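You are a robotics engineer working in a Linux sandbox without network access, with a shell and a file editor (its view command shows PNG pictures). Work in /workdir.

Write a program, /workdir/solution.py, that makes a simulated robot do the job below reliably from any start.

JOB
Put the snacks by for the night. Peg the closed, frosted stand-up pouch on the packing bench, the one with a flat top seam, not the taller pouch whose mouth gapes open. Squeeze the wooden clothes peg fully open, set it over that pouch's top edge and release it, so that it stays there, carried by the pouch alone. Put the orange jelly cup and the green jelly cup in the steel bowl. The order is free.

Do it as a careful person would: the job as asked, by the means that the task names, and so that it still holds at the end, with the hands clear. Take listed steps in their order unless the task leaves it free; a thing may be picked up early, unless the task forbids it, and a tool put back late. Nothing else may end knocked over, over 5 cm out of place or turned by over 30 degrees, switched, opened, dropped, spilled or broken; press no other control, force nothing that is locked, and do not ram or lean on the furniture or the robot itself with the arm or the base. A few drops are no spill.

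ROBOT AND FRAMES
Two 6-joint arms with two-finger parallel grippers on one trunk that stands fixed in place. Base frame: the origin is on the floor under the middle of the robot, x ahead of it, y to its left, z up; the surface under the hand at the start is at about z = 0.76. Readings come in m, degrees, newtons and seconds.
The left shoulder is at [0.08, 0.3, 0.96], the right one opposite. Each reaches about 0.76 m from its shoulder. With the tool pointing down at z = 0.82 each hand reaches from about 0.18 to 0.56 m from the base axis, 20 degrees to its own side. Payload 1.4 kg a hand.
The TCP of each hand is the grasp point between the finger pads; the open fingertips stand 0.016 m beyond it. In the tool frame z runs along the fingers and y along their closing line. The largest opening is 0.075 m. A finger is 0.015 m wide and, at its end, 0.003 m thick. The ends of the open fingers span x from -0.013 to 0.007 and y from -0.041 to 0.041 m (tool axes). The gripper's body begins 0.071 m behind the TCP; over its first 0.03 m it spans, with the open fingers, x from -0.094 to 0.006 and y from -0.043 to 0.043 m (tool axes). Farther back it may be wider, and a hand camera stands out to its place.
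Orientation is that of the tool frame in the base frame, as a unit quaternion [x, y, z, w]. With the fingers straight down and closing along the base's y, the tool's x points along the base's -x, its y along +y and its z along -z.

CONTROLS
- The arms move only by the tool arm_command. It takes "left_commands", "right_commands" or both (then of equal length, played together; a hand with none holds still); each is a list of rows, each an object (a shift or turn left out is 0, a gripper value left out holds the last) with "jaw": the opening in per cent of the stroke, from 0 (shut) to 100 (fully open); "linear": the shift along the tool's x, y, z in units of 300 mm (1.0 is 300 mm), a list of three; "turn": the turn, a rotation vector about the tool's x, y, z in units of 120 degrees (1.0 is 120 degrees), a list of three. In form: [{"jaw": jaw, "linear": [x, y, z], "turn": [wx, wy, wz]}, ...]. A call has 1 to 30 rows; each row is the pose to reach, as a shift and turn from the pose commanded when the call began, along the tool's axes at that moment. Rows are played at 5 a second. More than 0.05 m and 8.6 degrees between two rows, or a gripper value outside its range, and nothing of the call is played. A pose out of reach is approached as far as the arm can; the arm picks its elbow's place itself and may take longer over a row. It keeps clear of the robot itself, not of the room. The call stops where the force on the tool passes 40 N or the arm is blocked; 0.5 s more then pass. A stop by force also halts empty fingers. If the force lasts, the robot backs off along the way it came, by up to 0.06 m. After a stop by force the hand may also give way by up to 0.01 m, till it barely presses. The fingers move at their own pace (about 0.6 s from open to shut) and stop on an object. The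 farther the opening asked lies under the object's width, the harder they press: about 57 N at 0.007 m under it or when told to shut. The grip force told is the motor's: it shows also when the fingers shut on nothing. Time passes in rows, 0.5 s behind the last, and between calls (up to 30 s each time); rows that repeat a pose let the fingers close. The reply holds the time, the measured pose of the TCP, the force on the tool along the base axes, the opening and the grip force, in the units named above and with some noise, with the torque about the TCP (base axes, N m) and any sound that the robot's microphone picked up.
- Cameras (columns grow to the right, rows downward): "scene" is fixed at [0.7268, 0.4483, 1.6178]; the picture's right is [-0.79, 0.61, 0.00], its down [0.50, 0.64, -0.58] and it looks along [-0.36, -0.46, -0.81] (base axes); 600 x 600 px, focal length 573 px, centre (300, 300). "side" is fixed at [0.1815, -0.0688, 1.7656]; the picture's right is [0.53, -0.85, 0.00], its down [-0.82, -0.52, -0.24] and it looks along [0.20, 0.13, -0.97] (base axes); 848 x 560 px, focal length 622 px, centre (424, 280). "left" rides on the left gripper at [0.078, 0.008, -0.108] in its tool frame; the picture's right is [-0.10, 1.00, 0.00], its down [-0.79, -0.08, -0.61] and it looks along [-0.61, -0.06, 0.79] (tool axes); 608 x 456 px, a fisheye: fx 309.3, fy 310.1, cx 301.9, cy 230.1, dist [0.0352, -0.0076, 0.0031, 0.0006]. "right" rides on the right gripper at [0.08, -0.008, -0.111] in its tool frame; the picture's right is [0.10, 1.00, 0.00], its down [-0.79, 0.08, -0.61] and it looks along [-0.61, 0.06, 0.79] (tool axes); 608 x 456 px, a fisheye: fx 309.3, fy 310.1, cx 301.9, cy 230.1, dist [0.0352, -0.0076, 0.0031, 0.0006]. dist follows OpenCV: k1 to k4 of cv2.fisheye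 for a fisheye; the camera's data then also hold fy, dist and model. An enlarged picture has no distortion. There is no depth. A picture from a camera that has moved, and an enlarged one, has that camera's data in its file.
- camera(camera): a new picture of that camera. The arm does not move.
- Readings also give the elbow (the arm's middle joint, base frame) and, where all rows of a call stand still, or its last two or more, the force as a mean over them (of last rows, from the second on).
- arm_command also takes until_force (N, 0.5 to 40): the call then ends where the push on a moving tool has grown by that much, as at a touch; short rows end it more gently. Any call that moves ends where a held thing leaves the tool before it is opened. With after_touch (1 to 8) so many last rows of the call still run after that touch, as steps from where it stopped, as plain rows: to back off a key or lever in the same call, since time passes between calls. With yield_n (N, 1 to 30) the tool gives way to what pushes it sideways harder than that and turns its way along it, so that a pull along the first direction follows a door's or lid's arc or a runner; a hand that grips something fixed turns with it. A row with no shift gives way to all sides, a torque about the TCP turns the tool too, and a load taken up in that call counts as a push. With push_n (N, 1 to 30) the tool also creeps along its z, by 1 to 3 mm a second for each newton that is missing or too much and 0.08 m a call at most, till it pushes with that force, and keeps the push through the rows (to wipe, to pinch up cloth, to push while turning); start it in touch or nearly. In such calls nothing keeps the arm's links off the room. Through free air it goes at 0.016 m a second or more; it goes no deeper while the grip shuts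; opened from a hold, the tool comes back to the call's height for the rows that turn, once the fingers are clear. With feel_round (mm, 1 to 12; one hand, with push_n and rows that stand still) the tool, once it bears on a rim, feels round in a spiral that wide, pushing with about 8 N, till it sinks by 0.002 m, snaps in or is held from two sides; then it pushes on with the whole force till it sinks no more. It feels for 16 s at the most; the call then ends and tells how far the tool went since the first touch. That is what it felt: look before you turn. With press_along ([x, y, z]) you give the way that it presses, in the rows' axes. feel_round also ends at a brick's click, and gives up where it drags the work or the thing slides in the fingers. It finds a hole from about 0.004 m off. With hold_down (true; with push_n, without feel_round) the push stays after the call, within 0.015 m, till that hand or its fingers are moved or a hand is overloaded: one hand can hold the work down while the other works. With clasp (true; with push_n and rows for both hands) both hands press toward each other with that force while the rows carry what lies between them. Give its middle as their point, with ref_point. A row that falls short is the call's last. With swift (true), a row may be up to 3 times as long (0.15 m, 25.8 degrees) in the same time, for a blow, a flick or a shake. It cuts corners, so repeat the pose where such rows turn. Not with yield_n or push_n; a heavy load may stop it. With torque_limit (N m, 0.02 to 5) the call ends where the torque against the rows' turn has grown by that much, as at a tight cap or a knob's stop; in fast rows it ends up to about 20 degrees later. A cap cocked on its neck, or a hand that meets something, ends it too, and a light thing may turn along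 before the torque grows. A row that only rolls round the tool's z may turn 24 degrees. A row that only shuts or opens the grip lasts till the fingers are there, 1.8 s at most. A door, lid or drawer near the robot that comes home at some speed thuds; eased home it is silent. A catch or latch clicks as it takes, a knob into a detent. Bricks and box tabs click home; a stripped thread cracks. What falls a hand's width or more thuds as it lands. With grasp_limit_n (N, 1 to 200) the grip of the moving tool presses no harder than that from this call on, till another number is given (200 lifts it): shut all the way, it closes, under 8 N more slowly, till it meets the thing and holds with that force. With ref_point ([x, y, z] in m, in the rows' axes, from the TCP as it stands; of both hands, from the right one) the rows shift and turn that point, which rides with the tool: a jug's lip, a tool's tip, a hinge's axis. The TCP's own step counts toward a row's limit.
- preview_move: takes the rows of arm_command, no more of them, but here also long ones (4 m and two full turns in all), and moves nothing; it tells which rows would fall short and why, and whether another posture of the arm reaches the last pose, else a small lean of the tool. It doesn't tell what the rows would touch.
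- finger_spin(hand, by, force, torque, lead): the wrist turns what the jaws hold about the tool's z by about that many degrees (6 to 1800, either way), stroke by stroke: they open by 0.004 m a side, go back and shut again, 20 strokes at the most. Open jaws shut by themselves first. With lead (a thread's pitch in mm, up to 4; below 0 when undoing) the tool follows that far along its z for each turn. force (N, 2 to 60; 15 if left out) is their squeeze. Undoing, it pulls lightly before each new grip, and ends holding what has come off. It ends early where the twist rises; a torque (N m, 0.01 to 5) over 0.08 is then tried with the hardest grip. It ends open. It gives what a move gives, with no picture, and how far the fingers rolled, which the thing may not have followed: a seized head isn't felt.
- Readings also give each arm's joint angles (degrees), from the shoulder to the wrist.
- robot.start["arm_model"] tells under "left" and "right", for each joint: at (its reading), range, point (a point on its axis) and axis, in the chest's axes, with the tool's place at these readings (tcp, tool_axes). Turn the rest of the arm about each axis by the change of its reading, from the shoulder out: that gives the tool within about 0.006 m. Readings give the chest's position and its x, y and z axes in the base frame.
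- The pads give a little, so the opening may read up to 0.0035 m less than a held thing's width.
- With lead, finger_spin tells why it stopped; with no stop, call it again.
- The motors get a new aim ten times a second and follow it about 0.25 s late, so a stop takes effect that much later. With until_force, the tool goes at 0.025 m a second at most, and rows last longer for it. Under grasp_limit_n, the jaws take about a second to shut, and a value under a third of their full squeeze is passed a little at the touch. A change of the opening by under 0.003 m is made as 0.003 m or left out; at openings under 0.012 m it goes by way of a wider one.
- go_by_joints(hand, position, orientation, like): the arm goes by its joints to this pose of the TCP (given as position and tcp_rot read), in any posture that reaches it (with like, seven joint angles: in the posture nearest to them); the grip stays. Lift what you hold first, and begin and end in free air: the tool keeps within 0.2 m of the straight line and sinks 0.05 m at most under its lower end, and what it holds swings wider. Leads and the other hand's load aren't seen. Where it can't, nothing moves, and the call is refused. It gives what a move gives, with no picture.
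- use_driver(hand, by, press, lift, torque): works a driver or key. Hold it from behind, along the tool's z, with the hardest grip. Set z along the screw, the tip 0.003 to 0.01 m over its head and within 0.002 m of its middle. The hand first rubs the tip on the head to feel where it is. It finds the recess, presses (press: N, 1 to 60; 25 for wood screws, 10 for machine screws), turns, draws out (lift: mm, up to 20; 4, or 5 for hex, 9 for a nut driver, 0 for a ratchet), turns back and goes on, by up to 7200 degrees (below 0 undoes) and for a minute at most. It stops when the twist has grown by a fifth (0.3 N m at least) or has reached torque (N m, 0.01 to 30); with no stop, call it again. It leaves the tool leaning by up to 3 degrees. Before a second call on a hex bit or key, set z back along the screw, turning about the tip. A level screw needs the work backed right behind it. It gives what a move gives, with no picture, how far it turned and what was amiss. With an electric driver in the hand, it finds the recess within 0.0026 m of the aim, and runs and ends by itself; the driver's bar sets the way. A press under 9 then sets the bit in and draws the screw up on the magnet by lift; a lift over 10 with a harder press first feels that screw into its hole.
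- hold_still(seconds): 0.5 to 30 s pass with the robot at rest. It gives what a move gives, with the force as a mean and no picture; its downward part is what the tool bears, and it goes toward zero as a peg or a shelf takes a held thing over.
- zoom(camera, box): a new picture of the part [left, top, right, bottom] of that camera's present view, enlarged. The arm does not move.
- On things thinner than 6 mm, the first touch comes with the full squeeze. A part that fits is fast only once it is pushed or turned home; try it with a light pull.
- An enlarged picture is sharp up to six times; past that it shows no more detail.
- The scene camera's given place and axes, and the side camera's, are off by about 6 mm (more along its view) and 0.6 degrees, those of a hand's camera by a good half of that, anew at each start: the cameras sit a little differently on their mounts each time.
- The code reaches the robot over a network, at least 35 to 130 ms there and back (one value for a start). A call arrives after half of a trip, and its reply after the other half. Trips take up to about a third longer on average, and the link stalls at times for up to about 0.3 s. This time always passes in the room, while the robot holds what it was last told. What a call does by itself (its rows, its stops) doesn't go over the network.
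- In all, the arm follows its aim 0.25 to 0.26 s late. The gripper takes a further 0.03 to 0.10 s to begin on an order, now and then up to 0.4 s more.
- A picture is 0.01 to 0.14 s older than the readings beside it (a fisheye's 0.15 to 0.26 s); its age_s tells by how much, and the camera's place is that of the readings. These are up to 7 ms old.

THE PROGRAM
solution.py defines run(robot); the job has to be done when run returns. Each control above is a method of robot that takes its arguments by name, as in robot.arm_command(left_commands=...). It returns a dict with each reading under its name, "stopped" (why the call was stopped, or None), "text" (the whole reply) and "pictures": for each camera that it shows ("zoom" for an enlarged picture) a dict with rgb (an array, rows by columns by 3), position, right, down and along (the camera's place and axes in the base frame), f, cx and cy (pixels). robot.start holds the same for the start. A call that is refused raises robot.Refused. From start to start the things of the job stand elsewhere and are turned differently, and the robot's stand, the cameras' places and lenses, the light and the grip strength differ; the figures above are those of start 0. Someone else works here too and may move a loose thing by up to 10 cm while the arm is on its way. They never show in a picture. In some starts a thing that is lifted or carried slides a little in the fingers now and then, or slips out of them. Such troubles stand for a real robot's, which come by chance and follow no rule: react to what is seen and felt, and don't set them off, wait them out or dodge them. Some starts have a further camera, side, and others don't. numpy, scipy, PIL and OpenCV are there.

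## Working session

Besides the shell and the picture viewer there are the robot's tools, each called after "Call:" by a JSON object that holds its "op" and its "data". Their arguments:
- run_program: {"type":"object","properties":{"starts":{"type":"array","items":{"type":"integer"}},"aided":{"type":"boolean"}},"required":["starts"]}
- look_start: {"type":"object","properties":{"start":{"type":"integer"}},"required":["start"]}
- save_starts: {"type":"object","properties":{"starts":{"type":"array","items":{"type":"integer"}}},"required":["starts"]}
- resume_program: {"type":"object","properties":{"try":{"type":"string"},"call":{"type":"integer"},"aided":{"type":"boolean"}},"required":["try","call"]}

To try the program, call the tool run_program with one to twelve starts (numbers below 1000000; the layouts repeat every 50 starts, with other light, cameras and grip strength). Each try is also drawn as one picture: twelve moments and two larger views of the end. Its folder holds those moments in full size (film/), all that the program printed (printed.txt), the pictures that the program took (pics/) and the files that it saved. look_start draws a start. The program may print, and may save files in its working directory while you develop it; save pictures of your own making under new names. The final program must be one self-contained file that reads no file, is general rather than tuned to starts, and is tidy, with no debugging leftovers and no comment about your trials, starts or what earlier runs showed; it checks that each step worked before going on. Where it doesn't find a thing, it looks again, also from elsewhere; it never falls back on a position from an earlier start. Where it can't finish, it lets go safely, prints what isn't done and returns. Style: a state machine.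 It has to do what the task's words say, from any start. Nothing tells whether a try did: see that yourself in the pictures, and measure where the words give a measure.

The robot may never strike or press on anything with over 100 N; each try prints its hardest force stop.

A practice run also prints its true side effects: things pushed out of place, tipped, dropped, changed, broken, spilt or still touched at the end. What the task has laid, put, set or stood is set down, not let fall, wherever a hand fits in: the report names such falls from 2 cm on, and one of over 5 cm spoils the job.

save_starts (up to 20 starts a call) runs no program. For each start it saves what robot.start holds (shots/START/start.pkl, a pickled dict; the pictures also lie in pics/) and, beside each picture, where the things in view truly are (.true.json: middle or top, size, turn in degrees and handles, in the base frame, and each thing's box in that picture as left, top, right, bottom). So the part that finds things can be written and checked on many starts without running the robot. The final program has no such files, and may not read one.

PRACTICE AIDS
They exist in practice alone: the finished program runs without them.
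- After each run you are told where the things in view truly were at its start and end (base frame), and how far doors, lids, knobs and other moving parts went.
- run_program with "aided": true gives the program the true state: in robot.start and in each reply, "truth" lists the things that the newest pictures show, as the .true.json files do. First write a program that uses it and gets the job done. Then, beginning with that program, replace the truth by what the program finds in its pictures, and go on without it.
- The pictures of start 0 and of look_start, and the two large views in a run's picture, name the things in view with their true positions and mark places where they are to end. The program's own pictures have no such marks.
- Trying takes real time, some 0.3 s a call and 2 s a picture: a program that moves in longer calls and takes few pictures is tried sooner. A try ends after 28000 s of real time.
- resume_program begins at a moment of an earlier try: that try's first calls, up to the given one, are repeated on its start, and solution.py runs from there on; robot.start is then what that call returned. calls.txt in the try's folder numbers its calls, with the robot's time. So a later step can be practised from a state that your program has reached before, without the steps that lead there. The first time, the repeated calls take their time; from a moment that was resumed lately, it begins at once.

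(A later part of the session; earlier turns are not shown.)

View /workdir/v/m.png

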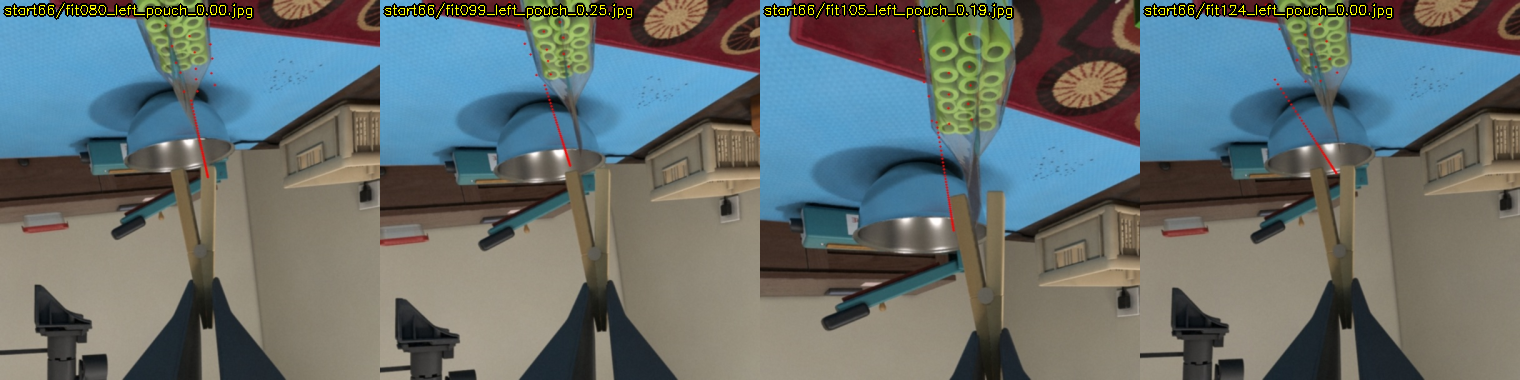

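```bash
cd /workdir; ls; wc -l src/*; cat todo.txt noside.txt
```

```text
__pycache__
build.sh
dev.py
e1.py
e10.py
e11.py
e12.py
e13.py
e14.py
e15.py
e16.py
e17.py
e18.py
e19.py
e2.py
e3.py
e4.py
e5.py
e6.py
e7.py
e8.py
e9.py
ed.py
exp.sh
exp_head.py
kin.py
lab.py
lg.sh
lying.pkl
mode.txt
mont.py
mouth.py
noside.txt
o1.txt
o2.txt
p1.py
pics
rings.pkl
runs
shots
show.py
solution.py
src
src_old1
src_old2
src_old3
st.sh
start0
strip.py
t1.py
t10.py
t11.py
t12.py
t13.py
t14.py
t15.py
t16.py
t17.py
t18.py
t19.py
t2.py
t20.py
t21.py
t22.py
t23.py
t24.py
t25.py
t26.py
t27.py
t28.py
t29.py
t3.py
t30.py
t31.py
t32.py
t33.py
t34.py
t35.py
t36.py
t4.py
t40.py
t41.py
t42.py
t43.py
t44.py
t45.py
t46.py
t47.py
t5.py
t6.py
t7.py
t8.py
t9.py
todo.txt
truth.py
v
x_rel.py
x_slip.py
x_stroke.py
  137 src/a_geometry.py
  436 src/b_vision.py
  228 src/c_arm.py
  264 src/d_plan.py
  605 src/e_job.py
  101 src/z_debug.py
 1771 total
peg
half
```

```bash
cd /workdir; cat src/a_*.py src/b_*.py
```

```text
"""Puts both jelly cups in the steel bowl and pegs the closed wafer-roll pouch.

Poses are 4 x 4 matrices in the base frame. Lengths are in metres, angles in degrees.
"""
import itertools
import operator

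import cv2
import numpy as np
from scipy.ndimage import binary_fill_holes, map_coordinates
from scipy.optimize import least_squares
from scipy.spatial.transform import Rotation

# ------------------------------------------------------------------ geometry

X, Y, Z = 0, 1, 2
UP = np.array([0.0, 0.0, 1.0])
norm, inverse = np.linalg.norm, np.linalg.inv
first, second = operator.itemgetter(0), operator.itemgetter(1)


def pose(position, rotation=np.eye(3)):
    position = np.asarray(position, float)
    result = np.zeros(np.broadcast_shapes(position.shape[:-1], rotation.shape[:-2]) + (4, 4))
    result[..., :3, :3], result[..., :3, 3], result[..., 3, 3] = rotation, position, 1
    return result


def shift(x=0.0, y=0.0, z=0.0):
    return pose(np.stack(np.broadcast_arrays(x, y, z), -1))


def turn(axis, degrees):
    angle = np.radians(degrees)
    result = pose(np.zeros(np.shape(angle) + (3,)))
    i, j = (axis + 1) % 3, (axis + 2) % 3
    result[..., i, i] = result[..., j, j] = np.cos(angle)
    result[..., j, i], result[..., i, j] = np.sin(angle), -np.sin(angle)
    return result


def twist(step):
    """The pose for a shift (first three numbers) and a rotation vector (last three)."""
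    return pose(step[:3], Rotation.from_rotvec(step[3:], degrees=True).as_matrix())


def untwist(frame):
    return np.r_[frame[:3, 3], Rotation.from_matrix(frame[:3, :3]).as_rotvec(degrees=True)]


def at(frame):
    return frame[..., :3, 3]


def carry(frame, points):
    """Points given in a frame, expressed in that frame's parent."""
    return np.asarray(points) @ np.swapaxes(frame[..., :3, :3], -1, -2) + at(frame)[..., None, :]


def heading(frame):
    return np.degrees(np.arctan2(frame[1, X], frame[0, X]))


def apart(a, b):
    """The level distance between two poses."""
    return norm(at(a)[..., :2] - at(b)[..., :2], axis=-1)


def grid(*values):
    """All combinations of the values, one array for each argument."""
    return np.array(list(itertools.product(*values)), float).T


def circle(radius, height=0.0, count=36):
    return carry(turn(Z, np.arange(count) * 360 / count), [[radius, 0, height]])[:, 0]


# ------------------------------------------------------------------ the things of the job

BENCH = 0.76

# Jelly cup: stands on its flange. Origin in the middle of the flange.
CUP = [circle(0.0195, 0.0005),
       np.r_[circle(0.0145, 0.001), circle(0.012, 0.016), circle(0.007, 0.0225)]]

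# Bowl: part of a sphere with a flat bottom. Origin in the middle of the rim.
BOWL_RIM, BOWL_SPHERE, BOWL_HEIGHT, BOWL_DEPTH = 0.1, 0.094, 0.09, 0.087

# Peg: origin at the hinge, x toward the mouth, y along the hinge.
PEG_HALF, PEG_OPEN, PEG_ON_SEAM = np.array([0.036, 0.005, 0.006]), 12.0, 4.5

# Closed pouch: origin amid the upper ends of its wafer rolls, x along the seam.
ROLLS_HEIGHT, POUCH_HEIGHT = 0.1045, 0.159
SEAM = shift(0, 0.0011, POUCH_HEIGHT - ROLLS_HEIGHT) @ turn(Z, 2.8)  # the middle of its top edge
ROLL_ENDS = 0.001 * np.array([
    [-29.7, -12.5, -1.3], [-14.0, -11.7, -0.8], [0.3, -11.7, 0.0], [13.5, -10.7, -1.3],
    [32.0, -11.0, 1.3], [-38.0, 0.7, 0.1], [-21.2, -0.3, -0.3], [-8.6, 1.3, 0.7],
    [7.2, 0.4, 1.0], [23.2, -0.8, -1.3], [36.8, -1.2, -0.2], [-31.1, 11.5, -0.8],
    [-14.5, 11.3, 1.1], [0.1, 11.8, 0.2], [14.5, 10.5, 0.8], [29.4, 12.3, 0.7]])

# Heat sealer, only an obstacle: half size of its base, and its raised lever seen from there.
SEALER_HALF = np.array([0.16, 0.04, 0.04])
SEALER_LEVER = shift(-0.017, 0, 0.102) @ turn(Y, 20)


CUPS = ('green', 'orange')
MOUTH = shift(PEG_HALF[X])

# The ways in which each thing can rest, seen from a level frame on the bench under it.
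RESTS = {
    'peg': [shift(z=PEG_HALF[Y if roll % 180 else Z]) @ turn(X, roll) for roll in range(0, 360, 90)],
    'bowl': [shift(z=BOWL_HEIGHT)],
    'pouch': [shift(z=ROLLS_HEIGHT)],
    **dict.fromkeys(CUPS, [shift(), shift(z=0.0177) @ turn(Y, 115), shift(z=0.0225) @ turn(Y, 180)]),
}


def footprint(name, place):
    """The level frame on the bench under a thing, and the way it rests there."""
    rest = max(RESTS[name], key=lambda rest: rest[Z, :3] @ place[Z, :3])
    return shift(*at(place)[:2], BENCH) @ turn(Z, heading(place @ inverse(rest))), rest


def settle(name, place):
    """The nearest pose in which a thing rests on the bench."""
    foot, rest = footprint(name, place)
    return foot @ rest


def peg_slats(opening=0.0):
    """The peg's two slats as convex pieces."""
    profile = [(0.036, 0), (0.036, 0.006), (-0.036, 0.006), (-0.036, 0.004), (0, 0)]
    slat = np.array([(x, y, z) for x, z in profile for y in (-0.005, 0.005)])
    slat = carry(turn(Y, -opening / 2), slat)
    return [slat, slat * [1, 1, -1]]


# ------------------------------------------------------------------ seeing

COLOURS = {  # ranges of hue, saturation and value
    'green': ((118, 170), (0.42, 1), (0.12, 1)),
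    'orange': ((12, 36), (0.42, 1), (0.12, 1)),
    'wood': ((30, 55), (0.21, 0.8), (0.12, 1)),
    'rolls': ((62, 116), (0.25, 1), (0.15, 1)),
    'teal': ((165, 195), (0.25, 0.7), (0.2, 1)),
    'bench': ((196, 216), (0.33, 1), (0.2, 1)),
    'grey': ((0, 360), (0, 0.3), (0, 1)),
}
BENCH_BLUE = np.array([0.59, 1.0, 1.26])


class Lens:
    """A camera's place and projection."""

    def __init__(self, picture):
        self.data = picture
        self.size = np.array(picture['rgb'].shape[1::-1])
        self.frame = pose(picture['position'], np.stack([picture[k] for k in ('right', 'down', 'along')], 1))

    def project(self, points):
        local = (np.asarray(points) - at(self.frame)) @ self.frame[:3, :3]
        radius = norm(local[..., :2], axis=-1, keepdims=True) + 1e-12
        angle = np.minimum(np.arctan2(radius, local[..., 2:]), 1.5)
        if self.data.get('model') == 'fisheye':
            spread = angle * np.polyval([*self.data['dist'][::-1], 1], angle ** 2)
        else:
            spread = np.tan(angle)
        focal = [self.data['f'], self.data.get('fy', self.data['f'])]
        centre = [self.data['cx'] - 0.5, self.data['cy'] - 0.5]
        return local[..., :2] / radius * spread * focal + centre

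    def scale(self, point):
        """Pixels per metre at a point."""
        return self.data['f'] / norm(point - at(self.frame))

    def shows(self, points):
        pixels = self.project(points)
        return ((pixels > 1) & (pixels < self.size - 2)).all(-1)


class View(Lens):
    """A picture with its camera."""

    def __init__(self, picture, gain=1.0):
        super().__init__(picture)
        self.rgb = cv2.GaussianBlur(np.float32(picture['rgb'] * gain / 255), (0, 0), 0.7).clip(0, 1)
        self.hsv = cv2.cvtColor(self.rgb, cv2.COLOR_RGB2HSV)

    def read(self, image, points):
        """The image's values where the points appear, zero outside the picture."""
        pixels = np.moveaxis(self.project(points), -1, 0)[::-1]
        return map_coordinates(image, pixels, np.float32, order=1)

    def flatten(self, image, frame, half, step):
        """The image laid onto a square in the frame's xy plane."""
        ticks = np.arange(-round(half / step), round(half / step) + 1) * step
        x, y = np.meshgrid(ticks, ticks)
        return self.read(image, carry(frame, np.stack([x, y, 0 * x], -1)))

    def tones(self, points=None):
        """Brightness and tint of all pixels, or at points, scaled so that alike surfaces differ by under one."""
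        rgb = self.rgb if points is None else np.stack([self.read(plane, points) for plane in cv2.split(self.rgb)], -1)
        logs = np.log(rgb + 0.05)
        level = logs.mean(-1, keepdims=True)
        return np.concatenate([level / 0.35, (logs - level) / 0.1], -1)

    def colour(self, name):
        low, high = np.array(COLOURS[name], float).T
        return cv2.inRange(self.hsv, low, high) // 255


def white_balance(picture):
    """Gains that bring the bench's blue close to its usual hue."""
    view = View(picture)
    blue = view.rgb[cv2.inRange(view.hsv, (185, 0.3, 0.35), (225, 0.8, 1)) > 0]
    if len(blue) < 1000:
        return np.ones(3)
    blue = np.median(blue, 0)
    return (BENCH_BLUE * blue[1] / blue) ** 0.85


def disc(radius):
    return cv2.getStructuringElement(cv2.MORPH_ELLIPSE, (2 * int(round(radius)) + 1,) * 2)


def grow(mask, pixels):
    return cv2.dilate(mask.astype(np.uint8), disc(pixels))


def solid(view, mask, scale):
    """A mask without specks and holes, its edge moved to halfway between the colours on either side."""
    mask = cv2.morphologyEx(np.uint8(mask), cv2.MORPH_OPEN, disc(0.0003 * scale))
    inside, outside = cv2.erode(mask, disc(2)), 1 - grow(mask, 3)
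    unlike = []
    for part in (inside, outside):
        colour = cv2.GaussianBlur(view.rgb * part[..., None], (0, 0), 3)
        weight = cv2.GaussianBlur(np.float32(part), (0, 0), 3)[..., None] + 1e-9
        unlike.append(norm(view.rgb - colour / weight, axis=-1))
    return binary_fill_holes(inside | (1 - outside) & (unlike[0] < unlike[1]))


def blobs(view, colour, height, around, half, step=0.001):
    """Patches of a colour on a level plane, as (pose, length, width, area)."""
    plane = shift(around[0], around[1], height)
    flat = (view.flatten(view.colour(colour), plane, half, step) > 0.5).astype(np.uint8)
    flat = cv2.morphologyEx(flat, cv2.MORPH_CLOSE, np.ones((3, 3)))
    for contour in cv2.findContours(flat, cv2.RETR_EXTERNAL, cv2.CHAIN_APPROX_SIMPLE)[0]:
        (column, row), sides, angle = cv2.minAreaRect(contour)
        place = plane @ shift(column * step - half, row * step - half)
        yield (place @ turn(Z, angle + 90 * (sides[1] > sides[0])), max(sides) * step,
               min(sides) * step, cv2.contourArea(contour) * step ** 2)


def stencil(flat, points, step):
    """For each spot of a flattened image, the image's mean over the points laid around that spot."""
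    cells = np.round(np.asarray(points)[:, :2] / step).astype(int)
    border, size = abs(cells).max(), len(flat)
    padded = np.pad(flat, border)
    return sum(padded[row:row + size, column:column + size] for column, row in cells + border) / len(cells)


def peaks(votes, least, spacing, step):
    """Up to three highest spots of a flattened image, as (shift from its middle, row, column)."""
    votes, middle = np.float32(votes), len(votes) // 2
    for _ in range(3):
        row, column = np.unravel_index(votes.argmax(), votes.shape)
        if votes[row, column] > least:
            yield shift((column - middle) * step, (row - middle) * step), row, column
        cv2.circle(votes, (int(column), int(row)), round(spacing / step), 0, -1)


def outline(view, pieces, frame, spacing):
    """Points, in the body's frame, on the outline of a body made of convex pieces."""
    flats = [view.project(carry(frame, piece)).astype(np.float32) for piece in pieces]
    hulls = [cv2.convexHull(flat, returnPoints=False)[:, 0] for flat in flats]
    result = []
    for k, (piece, hull) in enumerate(zip(pieces, hulls)):
        points = np.concatenate([np.linspace(a, b, int(norm(b - a) / spacing) + 1, endpoint=False)
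                                 for a, b in zip(piece[hull], piece[np.roll(hull, 1)])])
        others = [flats[j][hulls[j]] for j in range(len(pieces)) if j != k]
        result += [point for point, pixel in zip(points, view.project(carry(frame, points)))
                   if all(cv2.pointPolygonTest(other, tuple(pixel), True) < -1 for other in others)]
    return np.array(result)


def soften(errors):
    """Residuals whose squares grow only slowly for outliers."""
    return np.sign(errors) * np.sqrt(np.log1p(errors ** 2))


def refine(residuals, start):
    """Least squares on parameters that are counted in their own standard deviations."""
    def total(x):
        return np.r_[residuals(x), x]

    def slope(x):
        return np.stack([(total(x + d) - total(x - d)) / 0.02 for d in 0.01 * np.eye(len(x))], 1)

    return least_squares(total, start, slope, method='lm', max_nfev=25).x


def fit_outline(view, mask, hidden, pieces, guess, doubt, grain=0.0004):
    """Moves a body until its outline lies on the mask's edge.

    doubt: how far the guess may be off, as a twist in the body's frame.
    Returns the pose and the share of the outline that agrees with the picture.
    """
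    mask = mask.astype(np.uint8)
    edge = (cv2.distanceTransform(1 - mask, cv2.DIST_L2, 0) - cv2.distanceTransform(mask, cv2.DIST_L2, 0)
            + mask - 0.5) / view.scale(at(guess))
    grain = max(grain, 0.8 / view.scale(at(guess)))
    step, doubt = np.zeros(6), np.array(doubt, float)
    for tolerance in (8 * grain, 3 * grain, grain, grain):
        frame = guess @ twist(step * doubt)
        every = outline(view, pieces, frame, 3 * grain)
        placed = carry(frame, every)
        points = every[view.shows(placed) & (view.read(hidden, placed) < 0.5)]
        if len(points) < 12:
            return guess, 0.0

        def errors(step):
            return view.read(edge, carry(guess @ twist(step * doubt), points))

        step = refine(lambda step: 12 / np.sqrt(len(points)) * soften(errors(step) / tolerance), step)
    agreeing = np.sum(abs(errors(step)) < 2 * grain)
    return guess @ twist(step * doubt), agreeing / max(len(points), 0.5 * len(every))


def rough_cups(view, colour, around, half):
    """Patches that may be the cup: vivid, or amid bare bench. The likeliest first."""
    middle, rated = grid(*[np.linspace(-0.012, 0.012, 7)] * 2, [0.012]).T, []
    for place, length, width, area in blobs(view, colour, BENCH + 0.008, around, half):
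        if 0.018 < length < 0.06 and width > 0.013 and area > 0.0002 and area > 0.55 * length * width:
            cup = pose([*at(place)[:2], BENCH])
            vivid = np.percentile(view.read(view.hsv[..., 1], carry(cup, middle)), 85)
            rated.append((2 * vivid + view.read(view.colour('bench'), carry(cup, circle(0.035))).mean(), cup))
    return [cup for rating, cup in sorted(rated, key=first, reverse=True) if rating > 1.25]


def rough_pegs(view, around, half, step=0.002):
    """Wooden bars of the peg's length, the likeliest first."""
    plane = shift(around[0], around[1], BENCH + PEG_HALF[Z])
    wood = view.flatten(view.colour('wood') * (view.rgb[..., 1] - view.rgb[..., 2]), plane, half, step)
    wood = np.minimum(wood, 0.18) / 0.18
    bare = stencil(view.flatten(view.colour('bench'), plane, half, step), circle(0.045, count=16), step)
    thirds = [grid(middle + np.array([-0.008, 0, 0.008]), (-0.002, 0.002), [0]).T for middle in (-0.023, 0, 0.023)]
    flanks = [grid(np.linspace(-0.03, 0.03, 5), [side], [0]).T for side in (-0.018, 0.018)]
    flanks += [grid(end * np.array([0.042, 0.048, 0.054]), [0], [0]).T for end in (-1, 1)]
    turns = turn(Z, np.arange(0, 180, 7.5))
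    votes = np.array([np.min([stencil(wood, carry(turned, part), step) for part in thirds], 0)
                      - 0.5 * np.sum([stencil(wood, carry(turned, part), step) for part in flanks], 0)
                      for turned in turns])
    return [plane @ spot @ turns[votes[:, row, column].argmax()]
            for spot, row, column in peaks(votes.max(0) * (0.4 + bare), 0.15, 0.04, step)]


def rough_pouches(view, around, half):
    return [pose([*at(place)[:2], BENCH + ROLLS_HEIGHT]) for place, length, width, area
            in blobs(view, 'rolls', BENCH + 0.065, around, half, 0.002) if area > 0.0012 and length < 0.25]


def rough_bowls(view, around, half, step=0.004):
    """The circle on the rim's level that is grey inside and coloured outside."""
    plane, grey = shift(around[0], around[1], BENCH + BOWL_HEIGHT), view.colour('grey')
    inside, outside = (view.flatten(image, plane, half + BOWL_RIM, step) for image in (grey, 1 - grey))
    votes = np.mean([stencil(inside, [0.92 * point], step) * stencil(outside, [1.08 * point], step)
                     for point in circle(BOWL_RIM)], 0)
    return [plane @ spot for spot, row, column in peaks(votes, 0.35, 0.1, step)][:1]


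def cup_in_bowl(view, colour, bowl, step=0.002):
    """Where a patch of the cup's colour lies on the steel of the bowl's bottom, or None."""
    plane = bowl @ shift(z=0.01 - BOWL_DEPTH)
    sight = at(view.frame) - at(plane)
    if sight[Z] < 0.9 * norm(sight[:2]):
        return None
    jelly, steel = (view.flatten(view.colour(name), plane, 0.1, step) for name in (colour, 'grey'))
    votes = stencil(jelly, np.r_[circle(0.004, count=4), circle(0.008, count=8)], step)
    votes *= stencil(steel, circle(0.028, count=16), step)
    return next((plane @ spot @ shift(z=-0.01) for spot, row, column in peaks(votes, 0.25, 0.02, step)
                 if norm(at(spot)) < 0.065), None)


def find_sealer(views):
    """The middle of the sealer's teal base, or None."""
    base = SEALER_HALF * grid(np.linspace(-1, 1, 12), (-1, 0, 1), (-1, 0, 1)).T
    lever = carry(SEALER_LEVER, grid(np.linspace(-0.05, 0.15, 10), (-0.015, 0, 0.015), (-0.01, 0.01)).T)
    x, y = grid(np.arange(0.5, 1.0, 0.01), np.arange(-0.7, 0.0, 0.01))
    places = shift(x, y, BENCH + SEALER_HALF[Z])
    points = carry(places, np.r_[base, lever])
    votes = sum(view.read(view.colour('teal') - view.colour('bench').astype(np.float32), points).mean(1)
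                for view in views)
    return places[votes.argmax()] if votes.max() > 0.1 else None


def fit_cup(view, colour, guess, doubt):
    scale = view.scale(at(guess))
    near = np.zeros(view.rgb.shape[:2], np.uint8)
    cv2.circle(near, np.int32(view.project(at(guess) + 0.008 * UP)), int(0.03 * scale), 1, -1)
    body = cv2.morphologyEx(view.colour(colour) & near, cv2.MORPH_CLOSE, disc(0.002 * scale))
    body = binary_fill_holes(body)
    near = grow(body, 0.004 * scale)
    mask = binary_fill_holes(body | near & (view.rgb[..., 0] > 0.62 * view.rgb[..., 2]))
    return fit_outline(view, mask, 0 * near, CUP, guess, doubt, 0.0005)


def fit_any_cup(view, colour, foot, doubt):
    """Fits the cup standing on its flange or, if that fits badly, in the other ways it can rest."""
    upright, lying, inverted = RESTS[colour]
    place, quality = fit_cup(view, colour, foot @ upright, doubt)
    if quality > 0.8:
        return place, quality
    guesses = [foot @ inverted, *(foot @ turn(Z, np.arange(0, 360, 45)) @ lying)]
    tipped = max((fit_cup(view, colour, guess, np.r_[doubt[:3], 10, 3, 10]) for guess in guesses), key=second)
    return tipped if tipped[1] > quality + 0.15 else (place, quality)


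def fit_bowl(view, guess, doubt):
    grey = cv2.morphologyEx(view.colour('grey'), cv2.MORPH_CLOSE, disc(0.004 * view.scale(at(guess))))
    return fit_outline(view, grey, 0 * grey, [circle(BOWL_RIM, count=72)], guess, doubt, 0.0015)


def fit_lying_peg(view, guess, doubt):
    """Fits the peg on the bench, whose blue also sets off the shaded sides."""
    scale, sight = view.scale(at(guess)), at(view.frame) - at(guess)
    wood = solid(view, view.colour('wood'), scale)
    dark = cv2.erode(np.uint8(view.hsv[..., 2] < 0.4), disc(0.0007 * scale))
    whole = grow(wood, 0.012 * scale) & (view.rgb[..., 0] > 0.75 * view.rgb[..., 2])
    whole = binary_fill_holes(cv2.morphologyEx(whole, cv2.MORPH_CLOSE, disc(0.0012 * scale)))
    nearer = pose(1.5 * doubt[Z] * sight / norm(sight)) @ guess
    return max((fit_outline(view, mask, dark & ~grow(mask, 0.0007 * scale), peg_slats(), start, doubt, 0.0003)
                for mask, start in ((whole, guess), (whole, nearer), (wood, guess))), key=second)


def near_face(view, peg):
    """The y of the peg's side that faces the camera."""
    return np.sign(carry(inverse(peg), [at(view.frame)])[0, Y]) * PEG_HALF[Y]


def along_slats(opening, x, y, z):
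    """Points given for one slat of the shut peg, on both slats of the opened one."""
    points = carry(turn(Y, -opening / 2), grid(x, [y], [z]).T)
    return np.array([points, points * [1, 1, -1]])


def jaw_tones(view, peg):
    """The tones of four parts of the open peg's jaws, as the light falls on them."""
    points = along_slats(PEG_OPEN, np.linspace(0.006, 0.031, 10), near_face(view, peg), 0.003)
    return np.median(view.tones(carry(peg, points)).reshape(4, 5, -1), 1)


def unlikeness(tones, samples):
    return np.min([norm(tones - sample, axis=-1) for sample in samples], 0)


def fit_open_peg(view, guess, doubt):
    """Fits the peg in the hand by its jaws; the fingers shade its tails."""
    scale, unlike = view.scale(at(guess)), unlikeness(view.tones(), jaw_tones(view, guess))
    tails = np.zeros(unlike.shape, np.uint8)
    cv2.circle(tails, np.int32(view.project(at(guess @ shift(-0.028)))), int(0.022 * scale), 1, -1)
    return max((fit_outline(view, solid(view, unlike < limit, scale), tails, peg_slats(PEG_OPEN), guess, doubt, 0.0003)
                for limit in (0.5, 0.9)), key=second)


def fork_evidence(view, peg):
    """Above zero if the gap between the peg's tails shows at its -x end, below if at its +x end."""
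    def shade(along, across):
        points = carry(peg, grid(along, [near_face(view, peg)], across).T)
        red, blue = (np.log(view.read(view.rgb[..., channel], points) + 0.05) for channel in (0, 2))
        return np.stack([red, 2 * (red - blue)], 1)

    oddness = []
    for end in (-1, 1):
        wood = np.median(shade(end * np.linspace(0.006, 0.014, 9), (-0.004, -0.003, 0.003, 0.004)), 0)
        gap = shade(end * np.linspace(0.02, 0.034, 15), (-0.002, -0.0015, -0.001, 0.001, 0.0015, 0.002))
        oddness.append(norm(gap - wood, axis=1).mean())
    return oddness[0] - oddness[1]


def orient_peg(view, peg):
    """The same pose with the peg's mouth and hinge the right way round."""
    ways = [peg @ turn(Z, yaw) @ turn(X, roll) for roll in (0, 90) for yaw in (0, 180)]
    return max(ways, key=lambda way: fork_evidence(view, way))


def peg_cover(view, guess, wood, reach=0.012):
    """The largest share of the clamped peg, near a guess, that has the wood's tones and stands out."""
    ticks = np.arange(-reach, reach, 0.001)
    moves = grid(ticks, ticks, [0]).T @ view.frame[:3, :3].T
    pegs = (pose(moves) @ guess)[:, None, None] @ turn(Y, np.arange(-12, 13, 2))[:, None]
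    inside, beside = (view.tones(carry(pegs, along_slats(PEG_ON_SEAM, np.linspace(-0.014, 0.032, 12), near_face(view, guess), z)))
                      for z in (0.0035, 0.0085))
    dimmed = [1 / 2, 1 / 1.5, 1 / 1.5, 1 / 1.5]
    return np.max(np.mean((unlikeness(inside * dimmed, wood * dimmed) < 1) & (norm(inside - beside, axis=-1) > 0.6), (-1, -2)))


def find_fingertips(view, tool, width):
    """Where the corners of both fingertips appear, near where they should be; or None."""
    blue, green, red = view.rgb[..., 2], view.rgb[..., 1], view.rgb[..., 0]
    brightness = view.hsv[..., 2] + 3 * np.maximum(np.maximum(red, green) - blue - 0.04, 0)
    half, step, tips = 0.016, 0.0001, []
    for side in (-1, 1):
        plane = tool @ shift(0.006, side * (width / 2 + 0.0016), 0.016) @ turn(Y, -31)
        flat = view.flatten(brightness, plane, half, step)
        dark = np.uint8(flat < np.mean(np.percentile(flat, (2, 60))))
        labels = cv2.connectedComponents(cv2.morphologyEx(dark, cv2.MORPH_OPEN, disc(3)))[1]
        base = labels[:, 0][labels[:, 0] > 0]
        if not len(base):
            return None
        rows, columns = np.nonzero(labels == np.bincount(base).argmax())
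        seen = np.array([columns.max(), rows[columns > columns.max() - 8].mean()]) * step - half
        tips.append((at(plane), at(plane @ shift(*seen))))
    return np.swapaxes(tips, 0, 1)


def ring_likeness(view, frame, half, step):
    """How much each spot of a square in the frame's xy plane looks like the end of a wafer roll."""
    flat = view.flatten(view.rgb[..., 1] - 0.6 * view.rgb[..., 2], frame, half, step)
    ticks = np.arange(-round(0.006 / step), round(0.006 / step) + 1) * step
    radius = np.hypot(*np.meshgrid(ticks, ticks))
    hole, wall = radius < 0.0031, (radius > 0.0039) & (radius < 0.006)

    def mean(image, where):
        return cv2.filter2D(image, -1, np.float32(where / where.sum()))

    variance = np.maximum(mean(flat ** 2, hole | wall) - mean(flat, hole | wall) ** 2, 0)
    return (mean(flat, wall) - mean(flat, hole)) / (2.2 * np.sqrt(variance + 1.5e-4))


def match_pouch(view, guess, reach, headings, step=0.0005):
    """Slides and turns the pattern of roll ends around a guess to where it fits best."""
    border = round(0.045 / step)
    likeness = cv2.dilate(ring_likeness(view, guess, reach + 0.045, step), disc(0.0012 / step))
    turns = turn(Z, np.array(headings))
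    votes = np.array([stencil(likeness, carry(turned, ROLL_ENDS), step)[border:-border, border:-border]
                      for turned in turns])
    spot, row, column = next(peaks(votes.max(0), -np.inf, reach, step))
    return guess @ spot @ turns[votes[:, row, column].argmax()]


def fit_pouch(view, guess, doubt, step=0.0002):
    """Refines the pouch's pose on its roll ends; returns it and the share of them that agree."""
    x, doubt = np.zeros(6), np.array(doubt, float)
    for reach in (0.003, 0.002, 0.0015):
        frame, count, ends, spots = guess @ twist(x * doubt), round(reach / step), [], []
        for end in ROLL_ENDS:
            likeness = ring_likeness(view, frame @ pose(end), reach + 0.006, step)[30:-30, 30:-30]
            row, column = np.unravel_index(likeness.argmax(), likeness.shape)
            if likeness.max() > 0.5:
                ends.append(end)
                spots.append(end + [(column - count) * step, (row - count) * step, 0])
        if len(ends) < 5:
            return guess, 0.0
        pixels = view.project(carry(frame, spots))

        def errors(x):
            return (view.project(carry(guess @ twist(x * doubt), ends)) - pixels) / view.scale(at(guess))

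        x = refine(lambda x: 4 * soften(errors(x).ravel() / (0.25 * reach)), x)
    return guess @ twist(x * doubt), np.sum(norm(errors(x), axis=1) < 0.0007) / len(ROLL_ENDS)


def seek_pouch(view, guess, reach):
    """Fits the pouch from close by, also nearer or farther than guessed if that agrees better."""
    sight, best = at(view.frame) - at(guess), (guess, 0.0)
    for rise in (0, 0.01, -0.01, 0.02):
        rough = match_pouch(view, pose(rise * sight / sight[Z]) @ guess, reach, range(-10, 11, 2))
        best = max(best, fit_pouch(view, rough, (0.005, 0.005, 0.008, 3, 3, 3)), key=second)
        if best[1] > 0.65:
            break
    return best
```

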